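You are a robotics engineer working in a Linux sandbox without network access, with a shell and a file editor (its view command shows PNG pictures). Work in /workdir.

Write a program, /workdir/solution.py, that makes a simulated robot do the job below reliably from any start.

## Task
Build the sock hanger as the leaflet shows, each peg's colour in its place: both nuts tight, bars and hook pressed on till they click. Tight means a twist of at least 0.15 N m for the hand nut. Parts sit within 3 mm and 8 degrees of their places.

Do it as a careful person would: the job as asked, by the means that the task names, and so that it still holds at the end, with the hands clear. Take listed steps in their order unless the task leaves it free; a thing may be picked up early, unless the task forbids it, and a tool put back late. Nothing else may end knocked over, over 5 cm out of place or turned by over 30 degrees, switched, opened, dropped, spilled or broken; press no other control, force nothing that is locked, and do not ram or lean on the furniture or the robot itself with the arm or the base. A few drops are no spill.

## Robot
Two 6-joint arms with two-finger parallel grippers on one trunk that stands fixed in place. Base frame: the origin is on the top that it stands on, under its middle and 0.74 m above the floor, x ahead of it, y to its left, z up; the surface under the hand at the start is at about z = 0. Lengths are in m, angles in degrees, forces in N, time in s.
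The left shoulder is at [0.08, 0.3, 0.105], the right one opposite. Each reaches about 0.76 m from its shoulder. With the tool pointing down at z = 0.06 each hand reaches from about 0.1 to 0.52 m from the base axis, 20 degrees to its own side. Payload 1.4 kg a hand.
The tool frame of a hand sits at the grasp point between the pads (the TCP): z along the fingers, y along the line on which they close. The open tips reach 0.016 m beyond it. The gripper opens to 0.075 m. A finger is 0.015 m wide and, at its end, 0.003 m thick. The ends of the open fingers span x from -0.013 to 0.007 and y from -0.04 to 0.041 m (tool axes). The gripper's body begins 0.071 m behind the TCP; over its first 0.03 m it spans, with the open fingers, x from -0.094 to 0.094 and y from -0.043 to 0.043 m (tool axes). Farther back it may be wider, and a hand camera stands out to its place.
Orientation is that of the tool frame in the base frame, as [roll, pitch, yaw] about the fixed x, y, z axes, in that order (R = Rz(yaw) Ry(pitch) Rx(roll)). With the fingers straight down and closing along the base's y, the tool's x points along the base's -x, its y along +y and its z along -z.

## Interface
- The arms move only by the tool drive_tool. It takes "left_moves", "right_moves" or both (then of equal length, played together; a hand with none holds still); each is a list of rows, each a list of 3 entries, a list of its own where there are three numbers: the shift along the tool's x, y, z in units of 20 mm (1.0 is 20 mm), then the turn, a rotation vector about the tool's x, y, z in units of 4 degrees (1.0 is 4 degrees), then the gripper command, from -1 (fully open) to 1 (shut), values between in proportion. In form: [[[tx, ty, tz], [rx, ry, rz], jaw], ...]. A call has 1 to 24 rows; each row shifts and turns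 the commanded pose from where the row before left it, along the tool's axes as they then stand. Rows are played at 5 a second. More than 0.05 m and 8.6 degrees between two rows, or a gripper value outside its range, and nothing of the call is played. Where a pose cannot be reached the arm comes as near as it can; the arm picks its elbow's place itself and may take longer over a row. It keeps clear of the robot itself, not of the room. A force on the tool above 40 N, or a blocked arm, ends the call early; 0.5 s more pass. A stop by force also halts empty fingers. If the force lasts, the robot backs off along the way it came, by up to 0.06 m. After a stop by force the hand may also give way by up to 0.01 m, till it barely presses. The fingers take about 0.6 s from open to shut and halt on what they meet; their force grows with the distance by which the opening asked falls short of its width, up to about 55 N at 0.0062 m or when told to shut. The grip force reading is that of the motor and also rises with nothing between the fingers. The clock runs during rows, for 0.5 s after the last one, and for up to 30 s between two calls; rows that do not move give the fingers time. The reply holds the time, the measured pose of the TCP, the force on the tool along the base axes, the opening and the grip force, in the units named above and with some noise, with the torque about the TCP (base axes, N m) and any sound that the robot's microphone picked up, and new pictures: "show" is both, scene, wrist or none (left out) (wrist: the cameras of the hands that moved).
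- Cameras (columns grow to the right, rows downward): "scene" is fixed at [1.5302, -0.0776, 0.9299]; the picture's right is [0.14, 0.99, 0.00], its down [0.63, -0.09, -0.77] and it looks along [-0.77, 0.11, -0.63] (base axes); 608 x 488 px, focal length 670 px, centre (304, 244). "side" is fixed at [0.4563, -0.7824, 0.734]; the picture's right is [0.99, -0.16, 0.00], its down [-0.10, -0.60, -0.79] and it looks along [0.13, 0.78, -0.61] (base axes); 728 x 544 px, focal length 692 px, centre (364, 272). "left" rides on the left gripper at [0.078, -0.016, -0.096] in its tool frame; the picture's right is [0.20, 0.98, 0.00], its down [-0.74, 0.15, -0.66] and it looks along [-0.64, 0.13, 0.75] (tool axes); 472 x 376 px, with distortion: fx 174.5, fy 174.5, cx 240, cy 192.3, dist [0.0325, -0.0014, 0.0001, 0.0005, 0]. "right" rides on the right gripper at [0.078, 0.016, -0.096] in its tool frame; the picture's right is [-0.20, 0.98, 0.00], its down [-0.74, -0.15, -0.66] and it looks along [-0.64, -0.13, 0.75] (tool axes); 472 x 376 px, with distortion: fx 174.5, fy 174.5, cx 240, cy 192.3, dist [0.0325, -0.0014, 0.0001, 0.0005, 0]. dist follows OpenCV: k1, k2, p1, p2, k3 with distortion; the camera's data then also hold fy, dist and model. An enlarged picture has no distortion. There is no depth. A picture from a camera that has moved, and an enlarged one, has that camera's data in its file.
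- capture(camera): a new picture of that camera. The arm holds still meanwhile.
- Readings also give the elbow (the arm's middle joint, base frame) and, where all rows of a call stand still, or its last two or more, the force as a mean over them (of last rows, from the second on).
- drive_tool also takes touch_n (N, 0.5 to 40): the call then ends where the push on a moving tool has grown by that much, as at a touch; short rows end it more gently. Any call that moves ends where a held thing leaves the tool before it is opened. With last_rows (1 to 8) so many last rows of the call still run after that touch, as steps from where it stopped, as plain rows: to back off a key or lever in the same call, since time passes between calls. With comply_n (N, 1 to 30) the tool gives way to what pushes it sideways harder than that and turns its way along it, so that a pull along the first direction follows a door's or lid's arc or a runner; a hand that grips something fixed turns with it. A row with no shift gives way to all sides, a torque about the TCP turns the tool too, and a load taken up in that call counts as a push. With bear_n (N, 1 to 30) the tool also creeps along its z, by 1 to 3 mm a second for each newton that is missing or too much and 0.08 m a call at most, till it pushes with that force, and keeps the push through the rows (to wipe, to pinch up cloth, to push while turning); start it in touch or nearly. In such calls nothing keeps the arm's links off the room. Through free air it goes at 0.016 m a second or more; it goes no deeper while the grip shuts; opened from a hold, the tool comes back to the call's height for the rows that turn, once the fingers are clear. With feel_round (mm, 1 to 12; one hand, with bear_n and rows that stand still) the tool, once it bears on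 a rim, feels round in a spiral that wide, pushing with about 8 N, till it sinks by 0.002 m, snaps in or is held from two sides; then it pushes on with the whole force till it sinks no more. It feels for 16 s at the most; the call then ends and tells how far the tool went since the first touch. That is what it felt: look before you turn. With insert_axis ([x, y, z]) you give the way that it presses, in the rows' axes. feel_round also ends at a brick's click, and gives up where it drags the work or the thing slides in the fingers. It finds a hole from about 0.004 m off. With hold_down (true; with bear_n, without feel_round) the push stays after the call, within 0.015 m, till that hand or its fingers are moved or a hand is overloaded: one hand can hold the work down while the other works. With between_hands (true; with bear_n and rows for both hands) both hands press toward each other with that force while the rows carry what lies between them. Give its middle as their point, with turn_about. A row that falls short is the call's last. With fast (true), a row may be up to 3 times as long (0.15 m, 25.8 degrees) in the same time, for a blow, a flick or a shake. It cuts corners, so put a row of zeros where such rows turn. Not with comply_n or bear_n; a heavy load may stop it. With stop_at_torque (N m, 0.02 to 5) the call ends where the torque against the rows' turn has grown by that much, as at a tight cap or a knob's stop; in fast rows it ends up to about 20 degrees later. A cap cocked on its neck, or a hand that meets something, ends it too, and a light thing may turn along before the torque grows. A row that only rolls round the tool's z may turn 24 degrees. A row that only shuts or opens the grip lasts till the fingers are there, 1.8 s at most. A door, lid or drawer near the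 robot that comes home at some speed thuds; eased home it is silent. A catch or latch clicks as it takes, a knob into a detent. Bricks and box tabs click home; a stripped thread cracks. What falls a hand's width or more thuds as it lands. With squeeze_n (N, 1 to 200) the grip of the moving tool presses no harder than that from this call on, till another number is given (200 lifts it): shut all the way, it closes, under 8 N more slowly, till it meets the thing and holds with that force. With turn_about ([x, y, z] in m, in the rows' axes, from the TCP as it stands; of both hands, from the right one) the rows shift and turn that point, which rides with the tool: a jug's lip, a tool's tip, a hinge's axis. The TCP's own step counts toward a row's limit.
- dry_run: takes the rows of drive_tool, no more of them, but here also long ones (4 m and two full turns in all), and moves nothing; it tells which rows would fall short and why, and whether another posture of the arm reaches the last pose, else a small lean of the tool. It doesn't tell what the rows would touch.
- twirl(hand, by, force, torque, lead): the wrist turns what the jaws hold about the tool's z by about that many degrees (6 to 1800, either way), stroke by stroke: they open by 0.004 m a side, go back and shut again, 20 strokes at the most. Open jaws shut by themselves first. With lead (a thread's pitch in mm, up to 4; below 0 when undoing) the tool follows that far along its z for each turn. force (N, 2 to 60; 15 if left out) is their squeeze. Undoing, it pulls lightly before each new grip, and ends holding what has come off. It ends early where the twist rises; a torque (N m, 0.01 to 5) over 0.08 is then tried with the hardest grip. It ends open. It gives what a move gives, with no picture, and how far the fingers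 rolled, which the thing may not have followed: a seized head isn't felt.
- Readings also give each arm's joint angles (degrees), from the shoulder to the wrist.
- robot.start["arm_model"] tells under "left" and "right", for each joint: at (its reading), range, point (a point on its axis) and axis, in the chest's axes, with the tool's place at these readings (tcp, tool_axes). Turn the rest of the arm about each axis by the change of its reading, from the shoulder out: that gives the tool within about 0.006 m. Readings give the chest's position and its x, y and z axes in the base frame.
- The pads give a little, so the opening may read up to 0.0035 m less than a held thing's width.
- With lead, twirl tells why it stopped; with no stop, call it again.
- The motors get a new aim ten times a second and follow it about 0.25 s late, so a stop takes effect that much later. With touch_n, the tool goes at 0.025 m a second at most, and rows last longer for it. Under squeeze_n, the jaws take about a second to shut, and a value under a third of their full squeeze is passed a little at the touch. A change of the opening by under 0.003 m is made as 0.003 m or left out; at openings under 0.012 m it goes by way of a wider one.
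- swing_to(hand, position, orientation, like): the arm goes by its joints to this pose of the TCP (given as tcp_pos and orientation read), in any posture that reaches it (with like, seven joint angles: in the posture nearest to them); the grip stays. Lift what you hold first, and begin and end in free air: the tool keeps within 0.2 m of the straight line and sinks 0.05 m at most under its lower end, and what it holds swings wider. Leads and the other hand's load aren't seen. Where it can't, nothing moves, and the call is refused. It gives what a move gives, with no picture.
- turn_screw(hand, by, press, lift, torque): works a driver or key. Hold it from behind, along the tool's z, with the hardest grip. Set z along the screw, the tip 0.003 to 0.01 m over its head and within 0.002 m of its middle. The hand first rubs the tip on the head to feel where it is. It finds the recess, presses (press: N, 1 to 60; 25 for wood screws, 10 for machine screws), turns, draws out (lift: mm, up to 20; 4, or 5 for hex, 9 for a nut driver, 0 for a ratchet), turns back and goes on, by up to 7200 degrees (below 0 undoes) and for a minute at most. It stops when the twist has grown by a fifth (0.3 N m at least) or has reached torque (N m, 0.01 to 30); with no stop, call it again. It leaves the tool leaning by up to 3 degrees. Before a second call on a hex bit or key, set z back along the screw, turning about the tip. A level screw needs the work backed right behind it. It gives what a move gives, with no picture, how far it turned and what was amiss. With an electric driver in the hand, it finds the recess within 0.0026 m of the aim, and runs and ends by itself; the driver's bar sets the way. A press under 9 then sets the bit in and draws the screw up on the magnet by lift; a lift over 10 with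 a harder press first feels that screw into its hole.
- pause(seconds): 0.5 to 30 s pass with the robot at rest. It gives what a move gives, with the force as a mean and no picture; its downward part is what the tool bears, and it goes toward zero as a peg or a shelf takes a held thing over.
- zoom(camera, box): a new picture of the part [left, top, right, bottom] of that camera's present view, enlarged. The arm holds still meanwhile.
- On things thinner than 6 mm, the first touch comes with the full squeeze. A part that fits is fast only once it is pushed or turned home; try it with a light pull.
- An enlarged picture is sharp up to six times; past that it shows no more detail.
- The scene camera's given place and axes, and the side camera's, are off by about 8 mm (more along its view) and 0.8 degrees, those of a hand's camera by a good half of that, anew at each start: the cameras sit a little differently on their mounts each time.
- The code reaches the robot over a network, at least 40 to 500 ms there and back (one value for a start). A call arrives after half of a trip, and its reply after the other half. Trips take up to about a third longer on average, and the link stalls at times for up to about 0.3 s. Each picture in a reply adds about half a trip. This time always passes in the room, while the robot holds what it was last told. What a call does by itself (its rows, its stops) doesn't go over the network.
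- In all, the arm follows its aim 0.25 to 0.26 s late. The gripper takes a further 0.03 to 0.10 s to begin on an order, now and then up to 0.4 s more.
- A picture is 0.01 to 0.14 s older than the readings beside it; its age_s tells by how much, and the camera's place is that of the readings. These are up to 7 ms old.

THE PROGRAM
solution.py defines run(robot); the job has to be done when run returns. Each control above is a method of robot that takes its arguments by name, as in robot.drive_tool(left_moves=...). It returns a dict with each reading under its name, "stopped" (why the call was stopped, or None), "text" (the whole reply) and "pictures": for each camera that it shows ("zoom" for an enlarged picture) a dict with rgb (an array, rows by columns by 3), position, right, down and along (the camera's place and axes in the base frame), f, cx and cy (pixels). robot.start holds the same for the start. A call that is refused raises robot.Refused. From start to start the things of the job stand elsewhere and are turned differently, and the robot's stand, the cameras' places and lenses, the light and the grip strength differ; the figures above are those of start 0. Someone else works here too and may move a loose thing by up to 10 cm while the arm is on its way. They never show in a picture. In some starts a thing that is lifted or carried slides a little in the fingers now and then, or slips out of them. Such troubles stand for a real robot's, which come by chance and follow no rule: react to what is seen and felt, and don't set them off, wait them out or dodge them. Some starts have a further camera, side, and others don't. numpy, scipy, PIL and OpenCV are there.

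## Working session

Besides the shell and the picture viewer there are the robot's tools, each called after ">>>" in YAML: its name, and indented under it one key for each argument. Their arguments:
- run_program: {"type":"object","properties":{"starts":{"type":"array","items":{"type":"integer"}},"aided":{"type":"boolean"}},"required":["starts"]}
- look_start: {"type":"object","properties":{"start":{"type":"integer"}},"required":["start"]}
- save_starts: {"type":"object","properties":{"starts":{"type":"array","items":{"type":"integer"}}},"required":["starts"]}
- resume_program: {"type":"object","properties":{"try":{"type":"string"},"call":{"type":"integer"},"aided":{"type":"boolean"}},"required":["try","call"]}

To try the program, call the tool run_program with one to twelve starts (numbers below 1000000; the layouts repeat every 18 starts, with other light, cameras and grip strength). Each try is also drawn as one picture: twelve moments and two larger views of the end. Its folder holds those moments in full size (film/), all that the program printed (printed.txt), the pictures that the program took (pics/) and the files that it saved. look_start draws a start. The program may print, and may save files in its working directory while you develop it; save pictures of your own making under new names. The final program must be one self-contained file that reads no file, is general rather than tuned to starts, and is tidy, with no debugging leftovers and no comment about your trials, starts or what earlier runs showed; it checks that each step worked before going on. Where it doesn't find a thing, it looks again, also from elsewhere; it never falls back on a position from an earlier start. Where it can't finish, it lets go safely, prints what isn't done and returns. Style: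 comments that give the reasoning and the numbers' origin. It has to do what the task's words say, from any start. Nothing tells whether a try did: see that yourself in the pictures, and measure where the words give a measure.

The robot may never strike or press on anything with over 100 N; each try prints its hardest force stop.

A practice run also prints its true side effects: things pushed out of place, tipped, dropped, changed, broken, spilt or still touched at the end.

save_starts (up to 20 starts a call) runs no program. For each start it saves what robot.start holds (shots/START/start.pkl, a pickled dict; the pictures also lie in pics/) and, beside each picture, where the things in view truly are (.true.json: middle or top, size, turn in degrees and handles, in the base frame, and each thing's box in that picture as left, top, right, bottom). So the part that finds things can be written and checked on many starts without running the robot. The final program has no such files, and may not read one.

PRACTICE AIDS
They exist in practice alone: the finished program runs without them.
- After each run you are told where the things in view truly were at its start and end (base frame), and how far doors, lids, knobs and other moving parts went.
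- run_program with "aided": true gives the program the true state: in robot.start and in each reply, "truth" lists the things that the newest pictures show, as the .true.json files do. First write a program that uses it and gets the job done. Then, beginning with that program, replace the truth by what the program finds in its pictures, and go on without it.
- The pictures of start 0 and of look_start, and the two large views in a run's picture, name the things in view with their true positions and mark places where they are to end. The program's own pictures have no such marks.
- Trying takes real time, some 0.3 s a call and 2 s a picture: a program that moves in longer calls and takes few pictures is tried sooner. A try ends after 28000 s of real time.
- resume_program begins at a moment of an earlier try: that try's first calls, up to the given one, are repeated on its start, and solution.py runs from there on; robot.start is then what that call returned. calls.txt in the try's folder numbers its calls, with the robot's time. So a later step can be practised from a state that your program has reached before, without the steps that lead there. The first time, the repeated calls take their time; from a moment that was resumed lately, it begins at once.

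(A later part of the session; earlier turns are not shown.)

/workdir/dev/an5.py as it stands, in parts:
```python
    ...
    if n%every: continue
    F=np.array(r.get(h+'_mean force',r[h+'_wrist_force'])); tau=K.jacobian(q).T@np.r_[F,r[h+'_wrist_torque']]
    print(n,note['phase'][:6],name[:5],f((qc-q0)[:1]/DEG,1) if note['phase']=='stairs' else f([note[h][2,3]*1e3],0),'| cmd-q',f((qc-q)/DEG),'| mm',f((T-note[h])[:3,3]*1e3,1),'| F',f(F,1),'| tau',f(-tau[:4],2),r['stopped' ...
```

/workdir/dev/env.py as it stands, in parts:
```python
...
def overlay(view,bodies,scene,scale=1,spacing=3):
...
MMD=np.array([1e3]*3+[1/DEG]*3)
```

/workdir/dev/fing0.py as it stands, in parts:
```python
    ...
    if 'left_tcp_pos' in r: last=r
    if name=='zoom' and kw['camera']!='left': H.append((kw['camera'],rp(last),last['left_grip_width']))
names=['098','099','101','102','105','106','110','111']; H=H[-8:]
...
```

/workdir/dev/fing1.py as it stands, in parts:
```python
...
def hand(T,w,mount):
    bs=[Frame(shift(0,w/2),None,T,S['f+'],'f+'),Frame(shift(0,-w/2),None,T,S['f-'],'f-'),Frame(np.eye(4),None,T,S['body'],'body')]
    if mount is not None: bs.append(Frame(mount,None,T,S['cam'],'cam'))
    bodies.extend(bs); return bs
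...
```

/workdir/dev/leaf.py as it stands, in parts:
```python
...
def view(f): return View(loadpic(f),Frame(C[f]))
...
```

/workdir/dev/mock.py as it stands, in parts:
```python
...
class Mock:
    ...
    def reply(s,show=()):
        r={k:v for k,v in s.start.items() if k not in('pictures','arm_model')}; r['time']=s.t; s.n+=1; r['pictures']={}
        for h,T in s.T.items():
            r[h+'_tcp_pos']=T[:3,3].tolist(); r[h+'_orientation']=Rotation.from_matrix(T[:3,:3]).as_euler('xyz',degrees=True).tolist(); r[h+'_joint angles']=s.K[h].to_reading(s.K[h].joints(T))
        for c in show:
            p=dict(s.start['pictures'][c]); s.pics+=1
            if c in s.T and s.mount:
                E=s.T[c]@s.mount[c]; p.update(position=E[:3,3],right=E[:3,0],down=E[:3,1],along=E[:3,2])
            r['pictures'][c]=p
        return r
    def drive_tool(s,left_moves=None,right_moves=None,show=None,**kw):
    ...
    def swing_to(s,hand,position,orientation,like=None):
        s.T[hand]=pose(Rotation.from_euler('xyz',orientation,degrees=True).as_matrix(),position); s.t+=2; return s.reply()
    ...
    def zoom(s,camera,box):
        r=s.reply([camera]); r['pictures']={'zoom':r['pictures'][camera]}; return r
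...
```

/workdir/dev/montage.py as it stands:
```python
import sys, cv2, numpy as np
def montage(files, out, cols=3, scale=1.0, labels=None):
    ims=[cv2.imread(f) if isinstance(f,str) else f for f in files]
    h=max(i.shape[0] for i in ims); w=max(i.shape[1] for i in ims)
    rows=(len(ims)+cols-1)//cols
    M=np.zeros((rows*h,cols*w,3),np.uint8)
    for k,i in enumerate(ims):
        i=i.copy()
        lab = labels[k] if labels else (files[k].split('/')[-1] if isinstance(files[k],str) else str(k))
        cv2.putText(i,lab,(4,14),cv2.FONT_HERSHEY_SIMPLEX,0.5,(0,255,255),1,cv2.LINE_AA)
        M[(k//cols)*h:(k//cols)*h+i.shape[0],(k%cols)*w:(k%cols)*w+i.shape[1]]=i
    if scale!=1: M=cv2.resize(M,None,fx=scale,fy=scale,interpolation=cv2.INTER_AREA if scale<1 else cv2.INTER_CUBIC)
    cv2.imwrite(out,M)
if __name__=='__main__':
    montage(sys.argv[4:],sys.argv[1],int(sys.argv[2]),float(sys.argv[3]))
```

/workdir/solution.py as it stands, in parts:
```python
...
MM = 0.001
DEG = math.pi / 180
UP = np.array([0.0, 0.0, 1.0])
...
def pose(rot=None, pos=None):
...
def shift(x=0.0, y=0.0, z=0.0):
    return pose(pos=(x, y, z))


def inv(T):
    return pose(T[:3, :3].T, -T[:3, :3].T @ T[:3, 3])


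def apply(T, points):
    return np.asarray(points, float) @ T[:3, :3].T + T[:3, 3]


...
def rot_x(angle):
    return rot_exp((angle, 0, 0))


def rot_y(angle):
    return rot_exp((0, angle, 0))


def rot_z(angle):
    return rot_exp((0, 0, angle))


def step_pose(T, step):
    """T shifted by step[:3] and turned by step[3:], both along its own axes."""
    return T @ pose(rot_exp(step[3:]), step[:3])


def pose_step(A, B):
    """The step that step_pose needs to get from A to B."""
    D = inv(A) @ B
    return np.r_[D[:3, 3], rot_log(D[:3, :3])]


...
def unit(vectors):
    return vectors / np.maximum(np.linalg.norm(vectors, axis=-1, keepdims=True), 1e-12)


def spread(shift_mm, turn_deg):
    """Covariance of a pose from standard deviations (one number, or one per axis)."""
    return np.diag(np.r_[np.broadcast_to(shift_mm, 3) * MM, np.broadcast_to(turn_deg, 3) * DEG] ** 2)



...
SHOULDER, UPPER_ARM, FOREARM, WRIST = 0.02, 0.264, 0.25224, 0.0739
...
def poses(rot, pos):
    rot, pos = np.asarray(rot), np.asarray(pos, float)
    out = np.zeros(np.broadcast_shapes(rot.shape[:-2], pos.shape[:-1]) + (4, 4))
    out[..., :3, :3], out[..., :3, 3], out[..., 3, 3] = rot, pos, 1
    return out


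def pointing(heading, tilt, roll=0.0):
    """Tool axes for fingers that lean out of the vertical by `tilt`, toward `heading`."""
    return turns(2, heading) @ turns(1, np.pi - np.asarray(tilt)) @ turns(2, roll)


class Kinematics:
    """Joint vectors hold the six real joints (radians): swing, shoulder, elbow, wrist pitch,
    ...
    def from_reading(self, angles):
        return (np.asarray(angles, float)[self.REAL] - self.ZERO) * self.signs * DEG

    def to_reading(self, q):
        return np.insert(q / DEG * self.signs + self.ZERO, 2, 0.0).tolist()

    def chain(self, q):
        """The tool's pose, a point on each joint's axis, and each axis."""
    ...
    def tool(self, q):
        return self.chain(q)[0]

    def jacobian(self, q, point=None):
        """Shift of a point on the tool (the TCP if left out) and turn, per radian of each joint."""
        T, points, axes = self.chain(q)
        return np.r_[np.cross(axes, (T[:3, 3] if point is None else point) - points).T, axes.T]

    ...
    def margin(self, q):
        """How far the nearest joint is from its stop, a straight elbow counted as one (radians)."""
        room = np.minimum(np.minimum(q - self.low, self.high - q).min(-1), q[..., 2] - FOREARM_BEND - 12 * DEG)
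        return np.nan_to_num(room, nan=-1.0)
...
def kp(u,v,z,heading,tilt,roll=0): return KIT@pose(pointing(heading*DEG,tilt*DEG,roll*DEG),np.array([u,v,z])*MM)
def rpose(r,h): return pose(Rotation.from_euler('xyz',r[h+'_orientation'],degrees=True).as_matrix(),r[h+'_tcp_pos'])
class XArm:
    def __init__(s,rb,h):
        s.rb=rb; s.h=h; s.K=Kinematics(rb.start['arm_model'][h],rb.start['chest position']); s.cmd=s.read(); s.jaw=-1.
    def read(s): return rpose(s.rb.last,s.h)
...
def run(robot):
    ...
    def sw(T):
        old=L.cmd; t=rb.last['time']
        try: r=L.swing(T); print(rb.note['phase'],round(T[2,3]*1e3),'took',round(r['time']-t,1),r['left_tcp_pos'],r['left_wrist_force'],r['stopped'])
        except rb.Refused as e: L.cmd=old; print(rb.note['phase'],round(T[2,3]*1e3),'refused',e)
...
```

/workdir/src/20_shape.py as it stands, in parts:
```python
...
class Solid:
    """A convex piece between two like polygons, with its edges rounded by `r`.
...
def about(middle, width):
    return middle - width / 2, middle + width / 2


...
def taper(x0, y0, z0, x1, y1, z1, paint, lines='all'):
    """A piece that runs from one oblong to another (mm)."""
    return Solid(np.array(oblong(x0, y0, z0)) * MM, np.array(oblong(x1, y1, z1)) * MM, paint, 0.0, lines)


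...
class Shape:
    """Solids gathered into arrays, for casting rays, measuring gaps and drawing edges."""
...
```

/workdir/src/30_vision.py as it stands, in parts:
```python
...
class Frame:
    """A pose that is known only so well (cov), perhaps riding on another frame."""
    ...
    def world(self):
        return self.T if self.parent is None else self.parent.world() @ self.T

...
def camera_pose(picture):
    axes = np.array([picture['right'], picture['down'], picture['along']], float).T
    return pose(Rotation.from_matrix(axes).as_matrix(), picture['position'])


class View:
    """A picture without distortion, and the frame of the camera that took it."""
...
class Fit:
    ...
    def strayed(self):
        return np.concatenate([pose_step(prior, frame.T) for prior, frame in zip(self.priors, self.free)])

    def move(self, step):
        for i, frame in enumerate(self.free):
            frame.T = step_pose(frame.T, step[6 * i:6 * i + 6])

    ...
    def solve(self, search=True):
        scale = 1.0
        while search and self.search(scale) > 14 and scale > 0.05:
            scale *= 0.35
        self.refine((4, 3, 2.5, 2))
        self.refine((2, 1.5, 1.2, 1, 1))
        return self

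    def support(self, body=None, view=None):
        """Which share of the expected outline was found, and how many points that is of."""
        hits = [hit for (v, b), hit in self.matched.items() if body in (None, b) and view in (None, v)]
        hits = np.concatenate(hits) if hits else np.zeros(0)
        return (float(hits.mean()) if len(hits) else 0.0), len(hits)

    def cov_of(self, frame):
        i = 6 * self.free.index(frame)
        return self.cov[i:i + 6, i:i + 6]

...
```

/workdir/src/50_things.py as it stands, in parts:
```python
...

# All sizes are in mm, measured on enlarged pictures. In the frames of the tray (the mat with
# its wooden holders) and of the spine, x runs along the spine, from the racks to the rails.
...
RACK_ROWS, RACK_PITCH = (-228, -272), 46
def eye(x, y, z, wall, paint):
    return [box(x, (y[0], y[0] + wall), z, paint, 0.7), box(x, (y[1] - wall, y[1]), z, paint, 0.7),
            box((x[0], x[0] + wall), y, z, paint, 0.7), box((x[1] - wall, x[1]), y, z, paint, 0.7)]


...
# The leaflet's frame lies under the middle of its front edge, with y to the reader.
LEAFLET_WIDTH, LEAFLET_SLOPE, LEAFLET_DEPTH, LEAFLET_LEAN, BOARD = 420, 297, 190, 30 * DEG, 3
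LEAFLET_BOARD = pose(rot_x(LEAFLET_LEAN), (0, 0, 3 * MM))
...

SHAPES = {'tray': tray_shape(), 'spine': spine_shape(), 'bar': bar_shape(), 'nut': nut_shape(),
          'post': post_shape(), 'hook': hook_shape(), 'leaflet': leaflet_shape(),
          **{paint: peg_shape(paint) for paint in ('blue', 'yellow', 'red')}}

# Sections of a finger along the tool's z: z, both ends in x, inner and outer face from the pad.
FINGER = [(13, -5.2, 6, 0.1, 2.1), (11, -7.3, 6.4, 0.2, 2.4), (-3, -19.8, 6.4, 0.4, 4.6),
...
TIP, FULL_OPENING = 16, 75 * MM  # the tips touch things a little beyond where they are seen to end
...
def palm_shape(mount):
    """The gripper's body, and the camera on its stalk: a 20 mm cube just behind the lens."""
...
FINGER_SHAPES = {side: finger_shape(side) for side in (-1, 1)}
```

View /workdir/view/a.png

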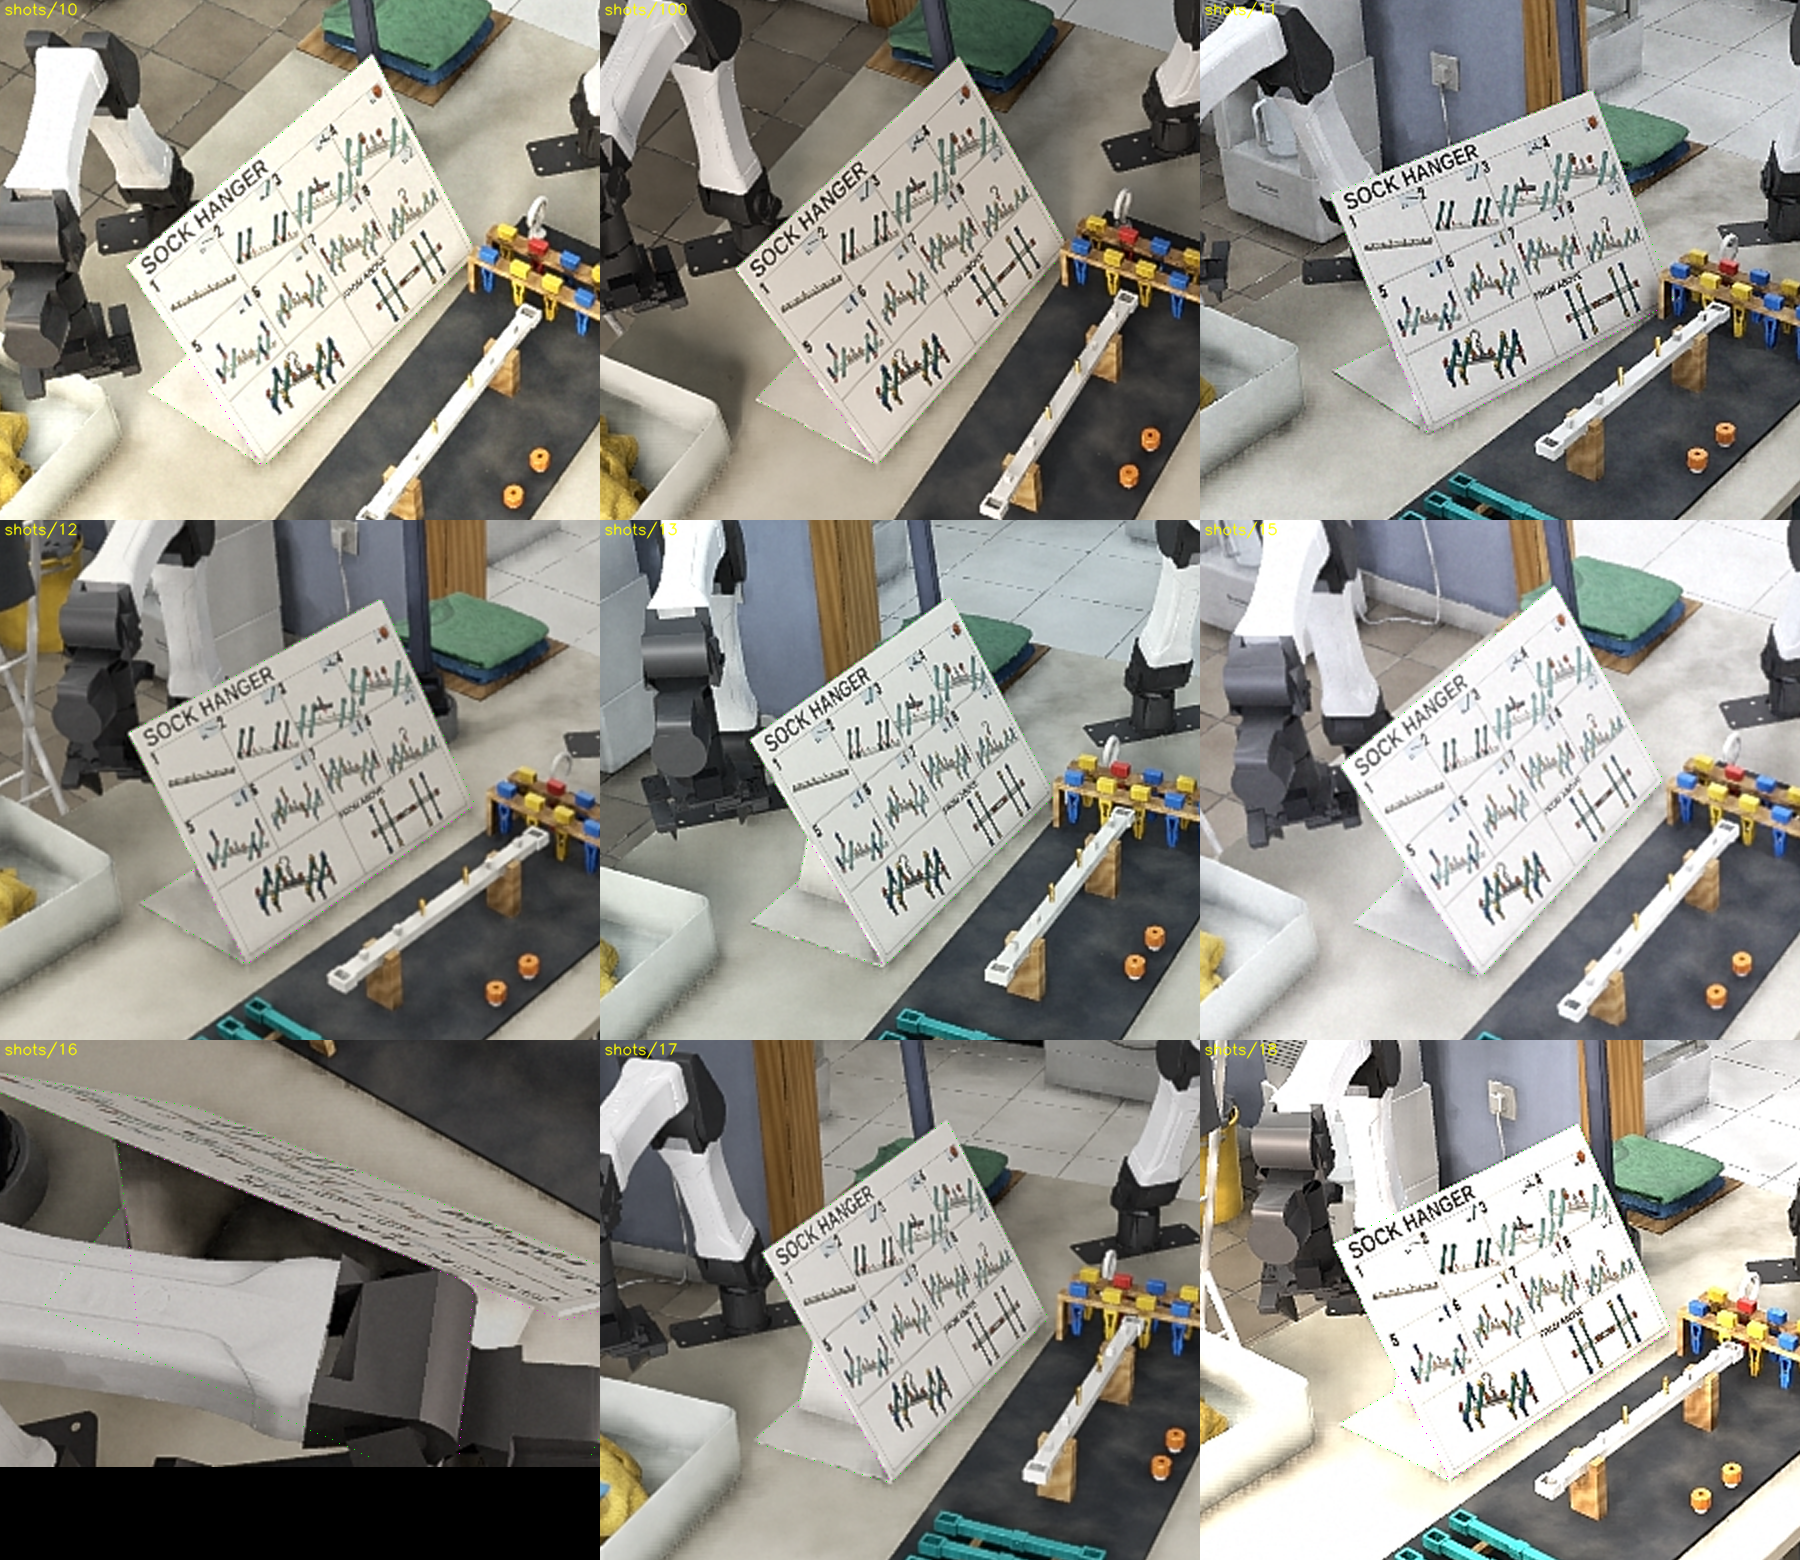

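```bash
cd /workdir; python3 - <<'E'
s=open('src/50_things.py').read()
a=s.index("LEAFLET_WIDTH,"); b=s.index("SHAPES = {")
s=s[:a]+'''LEAFLET_WIDTH, LEAFLET_SLOPE, LEAFLET_DEPTH, BOARD = 423, 301, 191, 3
LEAFLET_BOARD = pose(rot_x(30 * DEG), (0, 0, 4 * MM))


def leaflet_shape():
    board = box(about(0, LEAFLET_WIDTH), (-BOARD, 0), (0, LEAFLET_SLOPE), 'paper')
    return Shape([Solid(*np.split(apply(LEAFLET_BOARD, board.corners), 2), 'paper', lines='outline'),
                  box(about(0, 420), (-LEAFLET_DEPTH, -3), (0, 4), 'paper', lines='outline'),
                  taper(about(0, 262), about(-181, 3), 3, about(0, 262), about(-116, 3), 194, 'paper', 'none')])


'''+s[b:]
s+='''FINGER_SKINS = {side: np.r_[FINGER_SHAPES[side].skin(11 * MM),
                            np.array([(x, side * y, TIP) for x in (-5, 6) for y in (0, 3)]) * MM] for side in (-1, 1)}

# The arm's three links and its foot as round bars, and the post between the arms.
LINK_RADIUS = 0.046
LINK_SHAPES = [Shape([rod((0, 0, -30), (0, 0, length / MM + 30), LINK_RADIUS / MM, 'white', sides=8, lines='none')])
               for length in (UPPER_ARM, FOREARM, WRIST)]
FOOT_SHAPE = Shape([rod((0, 0, -105), (0, 0, 0), 42, 'black', sides=8, lines='none'),
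                    box(about(0, 76), about(0, 204), (-105, -85), 'black', lines='none')])
TRUNK_SHAPE = Shape([rod((0, 0, 0), (0, 0, 130), 52, 'black', sides=8, lines='none'),
                     rod((0, 0, 0), (0, 0, 900), 28, 'black', sides=8, lines='none')])
'''
open('src/50_things.py','w').write(s)
E
cat > src/60_arm.py <<'E'


# ---------------------------------------------------------------- the arms

class Trouble(Exception):
    """A step did not work out."""


class Camera:
    def __init__(self, name, picture, frame):
        self.name, self.frame = name, frame
        self.f, self.centre = picture['f'], np.array([picture['cx'], picture['cy']])
        self.size = np.array(np.shape(picture['rgb'])[1::-1])

    def box_round(self, points):
        """The part of the picture that holds these points, in the picture's own shape."""
        local = apply(inv(self.frame.world()), points)
        pixels = np.clip(self.centre + self.f * local[:, :2] / np.maximum(local[:, 2:], 0.01), 0, self.size)
        half = self.size / 2 * np.clip(np.max(np.ptp(pixels, axis=0) / self.size), 1 / 6, 1)
        middle = np.clip((pixels.min(0) + pixels.max(0)) / 2, half, self.size - half)
        return [int(round(v)) for v in (*(middle - half), *(middle + half))]


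class Arm:
    """Joint vectors come in three kinds: as aimed (`aim`), as read (`q`), and as they truly are.
    Friction parts the first two; offsets, sag and play part the last two."""

    STIFFNESS = np.array([80, 80, 80, 10, 10, 10])  # N m a radian, from pressing on the mat
    MASSES = np.array([1.3, 0.85, 0.8, 0.8])  # kg, rough: the three links and the hand
    BAND = np.array([0.25, 0.75, 0.5, 0.4, 0.4, 0.35]) * DEG  # how far a joint trails its aim
    BASE, OFFSET, SAG, PLAY = (slice(i, i + 6) for i in (0, 6, 12, 18))
    PLAY_SIZE = np.array([0.1, 0.1, 0.1, 0.25, 0.25, 0.25]) * DEG

    def __init__(self, robot, side):
        start, self.robot, self.side = robot.start, robot, side
        self.kin = Kinematics(start['arm_model'][side], start['chest position'])
        self.errors = np.zeros(24)
        self.errors[self.SAG] = np.array([0, 0.1, 0.15, 0.6, 0.6, 0.6]) * DEG
        self.cov = np.diag(np.r_[np.array([8, 8, 3]) * MM, np.array([0.3, 0.3, 1]) * DEG,
                                 np.array([0.5, 1, 1, 1.8, 1.8, 1.8]) * DEG,
                                 np.array([0.01, 0.1, 0.15, 0.8, 0.8, 0.8]) * DEG, self.PLAY_SIZE] ** 2)
        self.lag = np.c_[np.zeros(6), self.BAND]
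        self.lag_cov = np.array([np.diag([0.6 * band, 0.3 * band]) ** 2 for band in self.BAND])

        self.hand = Frame(self.tool_reading(start), name=side)
        self.told_mount = inv(self.hand.T) @ camera_pose(start['pictures'][side])
        self.camera = Camera(side, start['pictures'][side], Frame(self.told_mount.copy(), spread(5, 0.5), self.hand))
        self.palm = Frame(np.eye(4), None, self.hand, palm_shape(self.told_mount), 'palm')
        self.palm_skin = self.palm.shape.skin(16 * MM)
        self.fingers = [Frame(np.eye(4), None, self.hand, FINGER_SHAPES[s], 'finger') for s in (-1, 1)]
        self.links = [Frame(np.eye(4), shape=shape, name='link') for shape in LINK_SHAPES]
        self.foot = Frame(shift(*self.kin.base), shape=FOOT_SHAPE, name='foot')
        self.q = self.kin.joints(self.hand.T)
        self.aim, self.jaw, self.load = None, -1.0, None
        self.read(start)

    def bodies(self):
        return [self.palm] + self.fingers + self.links

    # --- where the hand truly is

    def weight_torques(self, q):
        T, points, axes = self.kin.chain(q)
        centres = np.r_[(points[1:4] + points[2:5]) / 2, [apply(T, (-0.035, 0, -0.1))]]
        torques = np.einsum('jk,jmk->jm', axes, np.cross(centres - points[:, None], -9.81 * UP)) * self.MASSES
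        return np.sum(torques * (np.arange(4) >= np.array([0, 0, 1, 2, 3, 3])[:, None]), 1)

    def bend(self, q):
        return self.errors[self.OFFSET] + self.errors[self.PLAY] + self.errors[self.SAG] * self.weight_torques(q)

    def base(self):
        return step_pose(shift(*self.kin.base), self.errors[self.BASE]) @ shift(*-self.kin.base)

    def joints(self, tools=None):
        """True joints for true tool poses (the present one if left out)."""
        return self.kin.joints(inv(self.base()) @ (self.hand.T if tools is None else tools))

    def reading_for(self, true):
        return true - self.bend(true - self.bend(self.q))

    def error_rates(self):
        """How the hand moves, along its own axes, with each of the errors."""
        true = self.q + self.bend(self.q)
        T, J = self.kin.tool(true), self.kin.jacobian(true)
        base = np.eye(6)
        base[:3, 3:] = np.cross(np.eye(3), T[:3, 3] - self.kin.base).T
        return np.kron(np.eye(2), T[:3, :3].T) @ np.c_[base, J, J * self.weight_torques(self.q), J]

    def set_joints(self, q):
        # The play in the joints is drawn anew over some 20 degrees of motion, and a little at any move.
        kept = 0.97 * math.exp(-np.abs(q - self.q).max() / (20 * DEG)) if np.abs(q - self.q).max() > 0.1 * DEG else 1
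        scale = np.ones(24)
        scale[self.PLAY] = kept
        self.errors, self.cov = self.errors * scale, self.cov * np.outer(scale, scale)
        self.cov[self.PLAY, self.PLAY] += np.diag(self.PLAY_SIZE ** 2) * (1 - kept ** 2)
        self.q = q
        self.place()

    def place(self):
        T, points, axes = self.kin.chain(self.q + self.bend(self.q))
        H = self.error_rates()
        self.hand.T, self.hand.cov = self.base() @ T, H @ self.cov @ H.T + spread(0.05, 0.02)
        for link, a, b in zip(self.links, points[1:], points[2:]):
            link.T = self.base() @ pose(np.c_[np.cross(axes[1], unit(b - a)), axes[1], unit(b - a)], a)

    def learn_place(self, before, cov):
        """Takes a fitted pose of the hand (it was thought at `before`) into the errors."""
        gain = self.cov @ self.error_rates().T @ np.linalg.inv(self.hand.cov)
        fitted = self.hand.T
        self.cov = self.cov - gain @ (self.hand.cov - cov) @ gain.T
        self.errors = self.errors + gain @ pose_step(before, fitted)
        self.place()
        self.errors[self.PLAY] += np.nan_to_num(self.joints(fitted) - self.joints())
        self.place()

    def tool_reading(self, reply):
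        angles = Rotation.from_euler('xyz', reply[self.side + '_orientation'], degrees=True)
        return pose(angles.as_matrix(), reply[self.side + '_tcp_pos'])

    def read(self, reply):
        # The tool's pose is told ten times finer than the joint angles are.
        q = self.kin.joints(self.tool_reading(reply))
        told = self.kin.from_reading(reply[self.side + '_joint angles'])
        self.set_joints(q if np.all(np.abs(q - told) < 0.5 * DEG) else told)
        self.width, self.force = reply[self.side + '_grip_width'], np.array(reply[self.side + '_wrist_force'])
        self.torque = np.array(reply[self.side + '_wrist_torque'])
        for finger, side in zip(self.fingers, (-1, 1)):
            finger.T = shift(y=side * self.width / 2)

    # --- the arm as an obstacle

    def skin(self, opening):
        return np.concatenate([self.palm_skin] + [FINGER_SKINS[s] + (0, s * opening / 2, 0) for s in (-1, 1)])

    def layout(self, joints):
        """Tool poses, and points along the links, for a batch of true joints."""
        tools, points, _ = self.kin.chain(joints)
        parts = np.linspace(0, 1, 6)[:, None, None, None]
        along = points[:, 1:4] + parts * (points[:, 2:5] - points[:, 1:4])
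        return self.base() @ tools, apply(self.base(), np.moveaxis(along, 0, 1).reshape(len(tools), -1, 3))

    # --- moving

    def learn_lag(self, way, noise):
        """Each joint that has just moved one way shows how far it trails: bias + way * band."""
        for j in np.nonzero(way)[0]:
            h, cov = np.array([1, way[j]]), self.lag_cov[j]
            gain = cov @ h / (h @ cov @ h + noise ** 2)
            self.lag[j] += gain * (self.aim[j] - self.q[j] - h @ self.lag[j])
            self.lag_cov[j] = cov - np.outer(gain, h @ cov)
        self.lag[:, 1] = np.clip(self.lag[:, 1], 0.3 * self.BAND, 2.2 * self.BAND)

    def forget_lag(self, moved):
        part = min(1.0, 0.01 + moved / (60 * DEG))
        self.lag_cov += part * np.array([np.diag([0.3 * band, 0.15 * band]) ** 2 for band in self.BAND])

    def swing(self, aim):
        """Sets the joints' aim outright. Unlike rows, this repeats to a tenth of a millimetre."""
        T = self.kin.tool(aim)
        try:
            reply = self.robot.swing_to(hand=self.side, position=T[:3, 3].tolist(), like=self.kin.to_reading(aim),
                                        orientation=Rotation.from_matrix(T[:3, :3]).as_euler('xyz', degrees=True).tolist())
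        except self.robot.Refused as refusal:
            raise Trouble(f'the {self.side} arm would not move ({refusal})')
        self.aim = aim
        return self.took(reply)

    def took(self, reply):
        self.read(reply)
        if reply['stopped']:
            self.aim = None  # a stop leaves the aim somewhere unknown
        return reply

    def nudge(self, T, free=True):
        """One step to a tool pose, each joint aimed past its mark by what friction holds back."""
        true = self.joints(T)
        if self.kin.margin(true) < -6 * DEG:
            raise Trouble(f'out of the {self.side} arm\'s reach')
        before, want = self.q, self.reading_for(true)
        way = np.sign(want - before) * (np.abs(want - before) > 0.02 * DEG)
        aim = want + self.lag[:, 0] + way * self.lag[:, 1]
        reply = self.swing(np.where(way == 0, self.aim, aim) if self.aim is not None else aim)
        if free and self.aim is not None:
            self.forget_lag(np.abs(self.q - before).max())
            moved = (self.q - before) * way > 0.04 * DEG
            self.learn_lag(way * moved, 0.03 * DEG)
            self.lag[:, 0] += 0.5 * (want - self.q) * ((way != 0) & ~moved)
        return reply

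    def settle(self, T, within=0.4 * MM, tries=4):
        for _ in range(tries):
            miss = pose_step(self.hand.T, T)
            if np.linalg.norm(miss[:3]) < within and np.linalg.norm(miss[3:]) < within / 0.04:
                break
            self.nudge(T)

    def play(self, aims, **options):
        """Plays joint aims as rows; an aim that is the present one holds still."""
        if self.aim is None:
            self.swing(self.q + self.lag[:, 0])
        tools = self.kin.tool(np.array([self.aim] + list(aims)))
        steps = [np.round(pose_step(a, b), 9) for a, b in zip(tools, tools[1:])]
        rows = [[(s[:3] / 0.02).tolist(), (s[3:] / (4 * DEG)).tolist(), float(self.jaw)] for s in steps]
        for first in range(0, len(rows), 24):
            reply = self.robot.drive_tool(**{self.side + '_moves': rows[first:first + 24]}, **options)
            self.aim = aims[:first + 24][-1]
            if self.took(reply)['stopped']:
                break
        return reply

    def follow(self, path, pace=1.0, **options):
        """Goes along a dense path of true joints, easing in and out."""
        tools = self.kin.tool(path)
        steps = np.array([pose_step(a, b) for a, b in zip(tools, tools[1:])])
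        cost = np.maximum(np.linalg.norm(steps[:, :3], axis=1) / 0.038, np.linalg.norm(steps[:, 3:], axis=1) / (6.5 * DEG))
        done = np.r_[0, np.cumsum(np.maximum(cost, np.abs(np.diff(path, axis=0)).max(1) / (9 * DEG)) + 1e-9)] / pace
        count = 2
        while True:
            speed = np.minimum(1, np.minimum(0.45 * np.arange(1, count + 1), 0.3 * np.arange(count, 0, -1)))
            if speed.sum() >= done[-1]:
                break
            count += 1
        marks = np.cumsum(speed) / speed.sum() * done[-1]
        before, way, aims = self.q, np.zeros(6), []
        stuck = before
        for true in np.transpose([np.interp(marks, done, column) for column in path.T]):
            want = self.reading_for(true)
            way = np.where(np.abs(want - stuck) > 0.15 * DEG, np.sign(want - stuck), way)
            stuck = np.where(np.abs(want - stuck) > 0.15 * DEG, want, stuck)
            aims.append(np.clip(want + self.lag[:, 0] + way * self.lag[:, 1], self.kin.low, self.kin.high))
        reply = self.play(aims, **options)
        self.forget_lag(np.abs(self.q - before).max())
        if self.aim is not None:
            self.learn_lag(way, 0.25 * DEG)
        return reply

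    def line(self, A, B):
        """True joints along the straight way between two tool poses."""
        step = pose_step(A, B)
        count = int(max(np.linalg.norm(step[:3]) / 0.012, np.linalg.norm(step[3:]) / (3 * DEG))) + 2
        return self.joints(np.array([step_pose(A, part * step) for part in np.linspace(0, 1, count)]))

    def slide(self, T, pace=0.6, **options):
        path = self.line(self.hand.T, T)
        if self.kin.margin(path).min() < -6 * DEG:
            raise Trouble(f'out of the {self.side} arm\'s reach')
        return self.follow(path, pace, **options)

    def set_jaws(self, opening, squeeze=None):
        self.jaw = float(np.clip(1 - 2 * opening / FULL_OPENING, -1, 1))
        if self.aim is None:
            self.swing(self.q + self.lag[:, 0])
        return self.play([self.aim], **({'squeeze_n': squeeze} if squeeze else {}))
E
cat > src/70_cell.py <<'E'


# ---------------------------------------------------------------- the workplace

def cube(middle, half):
    return np.asarray(middle) + np.array(list(np.ndindex(2, 2, 2))) * 2 * np.asarray(half) - half


class Cell:
    """All that is known of the workplace, with the means to look at it and to move in it."""

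    HOME = {'left': np.array([-6, -12, 88, 66, 0, 0]) * DEG, 'right': np.array([-30, -12, 88, 66, 0, 0]) * DEG}

    def __init__(self, robot):
        self.robot, pictures = robot, robot.start['pictures']
        self.arms = [Arm(robot, side) for side in ('left', 'right')]
        self.fixed = [Camera(name, pictures[name], Frame(camera_pose(pictures[name]), spread((8, 8, 14), 0.8)))
                      for name in ('scene', 'side') if name in pictures]
        self.stand = [Frame(np.eye(4), shape=TRUNK_SHAPE, name='trunk')] + [arm.foot for arm in self.arms]
        self.things = []

    def add(self, name, T, parent=None):
        self.things.append(Frame(T, None, parent, SHAPES[name], name))
        return self.things[-1]

    def scene(self):
        return self.things + self.stand + [body for arm in self.arms for body in arm.bodies()]

    # --- looking

    def snap(self, camera, points=None):
        """An enlarged picture of the region that holds these points (the whole view if left out)."""
        box = [0, 0, *map(int, camera.size)] if points is None else camera.box_round(points)
        picture = self.robot.zoom(camera=camera.name, box=box)['pictures']['zoom']
        for arm in self.arms:
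            if arm.camera is camera:
                q = arm.kin.joints(camera_pose(picture) @ inv(arm.told_mount))
                arm.set_joints(q if np.all(np.abs(q - arm.q) < 2 * DEG) else arm.q)
        return View(picture, camera.frame)

    def fit(self, views, free, bodies, search=True):
        """Fits the `free` frames to the views, and with them the cameras and hands concerned."""
        eyes = [view.eye for view in views]
        arms = [arm for arm in self.arms if any(arm.hand in frame.chain() for frame in eyes + bodies)]
        fixed = [camera.frame for camera in self.fixed if camera.frame in eyes]
        before = [arm.hand.T for arm in arms]
        fit = Fit(views, bodies, self.scene(), [arm.hand for arm in arms] + fixed + free).solve(search)
        fit.keep = lambda: self.keep(fit, arms, before, fixed)
        return fit

    def keep(self, fit, arms, before, fixed):
        # Small faults in the shapes don't average out, so no fit is trusted beyond these floors.
        for arm, T in zip(arms, before):
            cov = fit.cov_of(arm.hand) + spread(0.25, 0.1)
            arm.learn_place(T, np.linalg.inv(np.linalg.inv(cov) + 0.02 * np.linalg.inv(arm.hand.cov)))
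        for frame in fixed:
            frame.cov = fit.cov_of(frame) + spread((0.3, 0.3, 1), 0.02)

    # --- moving

    def gaps(self, arm, joints, opening, ignore=(), load=None, reach=0.03):
        """The least gap between an arm, with its load, and all else, for a batch of true joints."""
        tools, links = arm.layout(joints)
        skin = arm.skin(opening)
        if load is not None:
            skin = np.r_[skin, apply(load.T, SKINS[load.name])]
        points = np.einsum('nij,pj->npi', tools[:, :3, :3], skin) + tools[:, None, :3, 3]
        least = np.minimum(points[..., 2].min(1), reach)
        low, high = points.min(1), points.max(1)
        for body in self.scene():
            if body in ignore or body is arm.load or body in arm.bodies():
                continue
            T = body.world()
            corners = apply(T, cube(body.shape.middle, (body.shape.high - body.shape.low) / 2))
            near = np.nonzero(np.all((high > corners.min(0) - reach) & (low < corners.max(0) + reach), 1))[0]
            if len(near):
                gap = body.shape.gap(apply(inv(T), points[near].reshape(-1, 3)), reach)
                least[near] = np.minimum(least[near], gap.reshape(len(near), -1).min(1))
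            if body is not arm.foot and corners[:, 2].max() > 0.135:
                gap = body.shape.gap(apply(inv(T), links.reshape(-1, 3)), reach + LINK_RADIUS)
                least = np.minimum(least, gap.reshape(len(tools), -1).min(1) - LINK_RADIUS)
        if load is not None and load.shape.radius > 0.15:
            local = np.einsum('nji,npj->npi', (tools @ load.T)[:, :3, :3], links - (tools @ load.T)[:, None, :3, 3])
            gap = load.shape.gap(local.reshape(-1, 3), reach + LINK_RADIUS)
            least = np.minimum(least, gap.reshape(len(tools), -1).min(1) - LINK_RADIUS)
        return least

    def route(self, arm, goal, opening):
        """A path of true joints that keeps clear of things: up, across and down as far as needed."""
        def raised(q, height):
            T = arm.base() @ arm.kin.tool(q)
            for tip in np.arange(0, 31, 6) * DEG:  # the wrist's stop may call for a flatter hand
                leg = arm.line(T, shift(z=height) @ T @ pose(rot_y(-tip)))
                if arm.kin.margin(leg).min() > min(arm.kin.margin(q), 3 * DEG) - 1e-6:
                    return leg if height else leg[:1]
            return None

        start, heights = arm.joints(), (0, 0.03, 0.06, 0.1, 0.15, 0.22)
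        ups, downs = ([raised(q, h) for h in heights] for q in (start, goal))
        ends = self.gaps(arm, np.array([start, goal]), opening, load=arm.load)
        for i, j in sorted(np.ndindex(len(heights), len(heights)), key=lambda ij: heights[ij[0]] + heights[ij[1]]):
            if ups[i] is None or downs[j] is None:
                continue
            a, b = ups[i][-1], downs[j][-1]
            across = np.linspace(a, b, int(np.abs(b - a).max() / (2 * DEG)) + 2)
            path = np.r_[ups[i], across[1:], downs[j][::-1][1:]]
            way = np.r_[0, np.cumsum(np.linalg.norm(np.diff(arm.kin.tool(path)[:, :3, 3], axis=0), axis=1))]
            # 18 mm covers the arm's error in motion; near the ends less will do.
            need = np.minimum(0.018, np.minimum(ends[0] + 0.12 * way, ends[1] + 0.12 * (way[-1] - way)) - 3 * MM)
            if all(np.all(self.gaps(arm, path[k::3], opening, load=arm.load, reach=0.02) >= need[k::3]) for k in range(3)
                   if k < len(path)):
                return path
        raise Trouble(f'no free way for the {arm.side} arm')

    def travel(self, arm, T, opening=None, pace=1.0):
        goal = arm.joints(T) if np.ndim(T) == 2 else T
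        if arm.kin.margin(goal) < -3 * DEG:
            raise Trouble(f'out of the {arm.side} arm\'s reach')
        path = self.route(arm, goal, max(arm.width, opening or 0))
        if opening is not None:
            arm.jaw = 1 - 2 * opening / FULL_OPENING
        reply = arm.follow(path, pace)
        if reply['stopped']:
            raise Trouble(f'the {arm.side} arm was stopped: {reply["stopped"]}')

    def rest(self, arm):
        if np.abs(arm.joints() - self.HOME[arm.side]).max() > 3 * DEG:
            self.travel(arm, self.HOME[arm.side])
E
python3 - <<'E'
s=open('/workdir/src/50_things.py').read()
s=s.replace("""for paint in ('blue', 'yellow', 'red')}}
""","""for paint in ('blue', 'yellow', 'red')}}
SKINS = {name: shape.skin(0.03 if name == 'leaflet' else 0.008) for name, shape in SHAPES.items() if name != 'tray'}
""")
open('/workdir/src/50_things.py','w').write(s)
E
cat > dev/hooks.py <<'E'


# ================= DEV HOOKS =================
import pickle,time,traceback
np.set_printoptions(precision=2,suppress=True,linewidth=190)
LOG=[]; FITS=[]; MMD=np.array([1e3]*3+[1/DEG]*3)
KIT=pose(rot_z(-45*DEG),(0.5165,-0.0075,0))
def at(u,v,z,a=0): return KIT@pose(rot_z(a*DEG),np.array([u,v,z])*MM)
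def kp(u,v,z,heading,tilt,roll=0): return KIT@pose(pointing(heading*DEG,tilt*DEG,roll*DEG),np.array([u,v,z])*MM)
class Spy:
    me=None
    def __init__(s,robot): s.r=robot; s.start=robot.start; s.Refused=robot.Refused; s.n=0; s.t=robot.start.get('time',0); s.note={}; Spy.me=s; s.cell=None
    def __getattr__(s,name):
        if name.startswith('__'): raise AttributeError(name)
        f=getattr(s.r,name)
        def g(**kw):
            r=f(**kw); s.n+=1; s.t=r.get('time',s.t)
            rec={k:v for k,v in r.items() if k!='pictures'}
            rec['pictures']={c:{k:v for k,v in p.items() if k!='rgb'} for c,p in (r.get('pictures') or {}).items()}
            for p in (r.get('pictures') or {}).values(): p['call']=s.n
            LOG.append((s.n,name,kw,rec,dict(s.note,wall=time.time())))
            if r.get('stopped'): say('STOPPED',name,r['stopped'])
            extra=[k for k in r if k not in KNOWN and name!='zoom']
            if extra: say('EXTRA',{k:r[k] for k in extra})
            return r
        return g
    def save(s):
        pickle.dump(({k:v for k,v in s.start.items() if k!='pictures'},LOG,FITS),open('log.pkl','wb'))
KNOWN={'stopped','text','time','pictures','chest position','chest axes','truth'}|{h+'_'+k for h in('left','right') for k in('tcp_pos','orientation','wrist_force','wrist_torque','grip_width','grasp_force','joint angles','elbow')}
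LINES=[]
def say(*a):
    LINES.append(f'[{Spy.me.n} {Spy.me.t:.0f}s] '+' '.join(str(x) for x in a))
_vinit=View.__init__
def _vi(self,picture,eye):
    _vinit(self,picture,eye); self.call=picture.get('call',0); self.pic={k:v for k,v in picture.items() if k!='rgb'}
View.__init__=_vi
_solve=Fit.solve
def _fs(self,search=True):
    t=time.process_time(); _solve(self,search)
    FITS.append(dict(n=Spy.me.n,views=[(v.call,v.pic,v.eye.world()) for v in self.views],bodies=[(b.name,b.world(),b in self.bodies,b in self.free) for b in self.scene],
        sup={(v.call,self.scene.index(b)):(float(h.mean()) if len(h) else 0,len(h)) for (v,b),h in self.matched.items()},free=[(f.name,f.world(),np.sqrt(np.diag(self.cov_of(f)))) for f in self.free],strayed=self.strayed(),
        arms={a.side:(a.q.copy(),a.hand.T.copy(),a.camera.frame.T.copy(),a.width) for a in Spy.me.cell.arms} if Spy.me.cell else {},cpu=time.process_time()-t,note=dict(Spy.me.note)))
    st=self.strayed().reshape(-1,6)*MMD
    say('fit',len(FITS)-1,'%.2f/%d'%self.support(),' '.join(f'{f.name or "cam"}:{np.linalg.norm(x[:3]):.1f},{np.linalg.norm(x[3:]):.1f}'+('(%.2f/%d)'%self.support(f) if f.shape is not None else '') for f,x in zip(self.free,st)),'cpu%.1f'%FITS[-1]['cpu'])
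    return self
Fit.solve=_fs
def guarded(fn,tail=25):
    def run(robot):
        rb=Spy(robot)
        try: fn(rb)
        except Exception: say(traceback.format_exc()[-900:])
        finally:
            rb.save(); open('trace.txt','w').write('\n'.join(LINES)+'\n'); print('\n'.join(LINES[-tail:]))
    return run
ROW=[['blue','yellow','yellow','blue','blue'],['yellow','red','blue','yellow','red']]
def known_survey(rb):
    c=Cell(rb); rb.cell=c
    c.tray=c.add('tray',KIT.copy()); c.spine=c.add('spine',at(0,0,88))
    for i in range(4): c.add('bar',at(222.7+41*i,0,20))
    for r in (0,1):
        for i in range(5): c.add(ROW[r][i],at(RACK_ROWS[r],46*(i-2),76))
    c.add('nut',at(30,100,8)); c.add('nut',at(-30,100,8)); c.add('post',at(-335.3,55,8,90)); c.add('hook',at(-335.2,-85,8))
    V=[View(rb.start['pictures'][k.name],k.frame) for k in c.fixed]; refs=list(c.things)
    c.leaflet=L=c.add('leaflet',at(-74,-173,0)); L.cov=spread((12,8,.01),(.01,.01,5))
    for v in V: c.fit([v],[],refs).keep()
    best=None
    for a in (-8,-4,0,4,8):
        for u in (-60,-75,-90):
            L.T=at(u,-175,0,a); L.cov=spread((6,6,.01),(.01,.01,2)); f=Fit(V,[L],c.scene(),[L]); _solve(f); s=f.support()[0]
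            if best is None or s>best[0]: best=(s,L.T)
    L.T=best[1]; say('leaflet',round(best[0],2),pose_step(KIT,L.T)*MMD)
    return c
E
cat > dev/build.sh <<'E'
#!/bin/bash
cd /workdir
if [ -n "$1" ]; then cat src/*.py dev/hooks.py "$@" > solution.py; else cat src/*.py > solution.py; fi
E
chmod +x dev/build.sh
cat > /tmp/t2.py <<'E'
exec(open('dev/env.py').read()); exec(open('dev/hooks.py').read())
class R:
    Refused=Exception
    start=pickle.load(open('shots/10/start.pkl','rb'))
t=time.time(); c=known_survey(Spy(R)); print(LINES,time.time()-t)
L,Rr=c.arms
print(len(L.skin(.03)),{k:len(v) for k,v in SKINS.items()})
for a in c.arms:
    t=time.time(); p=c.route(a,c.HOME[a.side],.075); print(len(p),time.time()-t,c.gaps(a,p,.075).min(),a.kin.tool(c.HOME[a.side])[:3,3],a.weight_torques(a.q),np.sqrt(np.diag(a.hand.cov))*MMD)
t=time.time(); p=c.route(L,L.joints(kp(30,100,60,15,50)),.04); print(len(p),time.time()-t,c.gaps(L,p,.04)*1e3)
for a in c.arms:
    for l in a.links+[a.foot]: l.shape.drawn[:]=True
TRUNK_SHAPE.drawn[:]=True
ims=[overlay(View(R.start['pictures'][k.name],k.frame),c.scene(),c.scene(),scale=1.5,spacing=1) for k in c.fixed]
montage(ims,'view/a.png',2,1)
E
python3 /tmp/t2.py
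```

```text
['[0 0s] fit 0 0.88/655 cam:21.1,1.1 cpu0.3', '[0 0s] fit 1 0.84/507 cam:5.6,0.6 cpu0.3', '[0 0s] leaflet 0.99 [ -73.75 -166.27    0.     -0.      0.     -4.83]'] 0.7075698375701904
680 {'spine': 450, 'bar': 190, 'nut': 56, 'post': 192, 'hook': 131, 'leaflet': 450, 'blue': 84, 'yellow': 84, 'red': 84}
20 0.02036762237548828 -0.0005864379256185215 [0.36 0.27 0.26] [ 0.    8.31  4.93 -0.07 -0.01  0.  ] [12.15 11.71  9.28  1.84  2.58  2.14]
20 0.021841764450073242 0.022098385424665162 [ 0.32 -0.45  0.26] [ 0.    8.14  4.89 -0.1  -0.02 -0.  ] [11.98 11.63  9.08  1.91  2.53  2.14]
38 0.055336713790893555 [ 8.74  9.08 18.86 28.68 30.   30.   30.   30.   30.   30.   30.   30.   30.   29.98 26.93 30.   30.   30.   30.   30.   30.   30.   30.   30.   30.   30.   25.73 21.73 30.   30.   30.
 30.   28.17 22.13 19.73 17.09 14.23 11.15]
```

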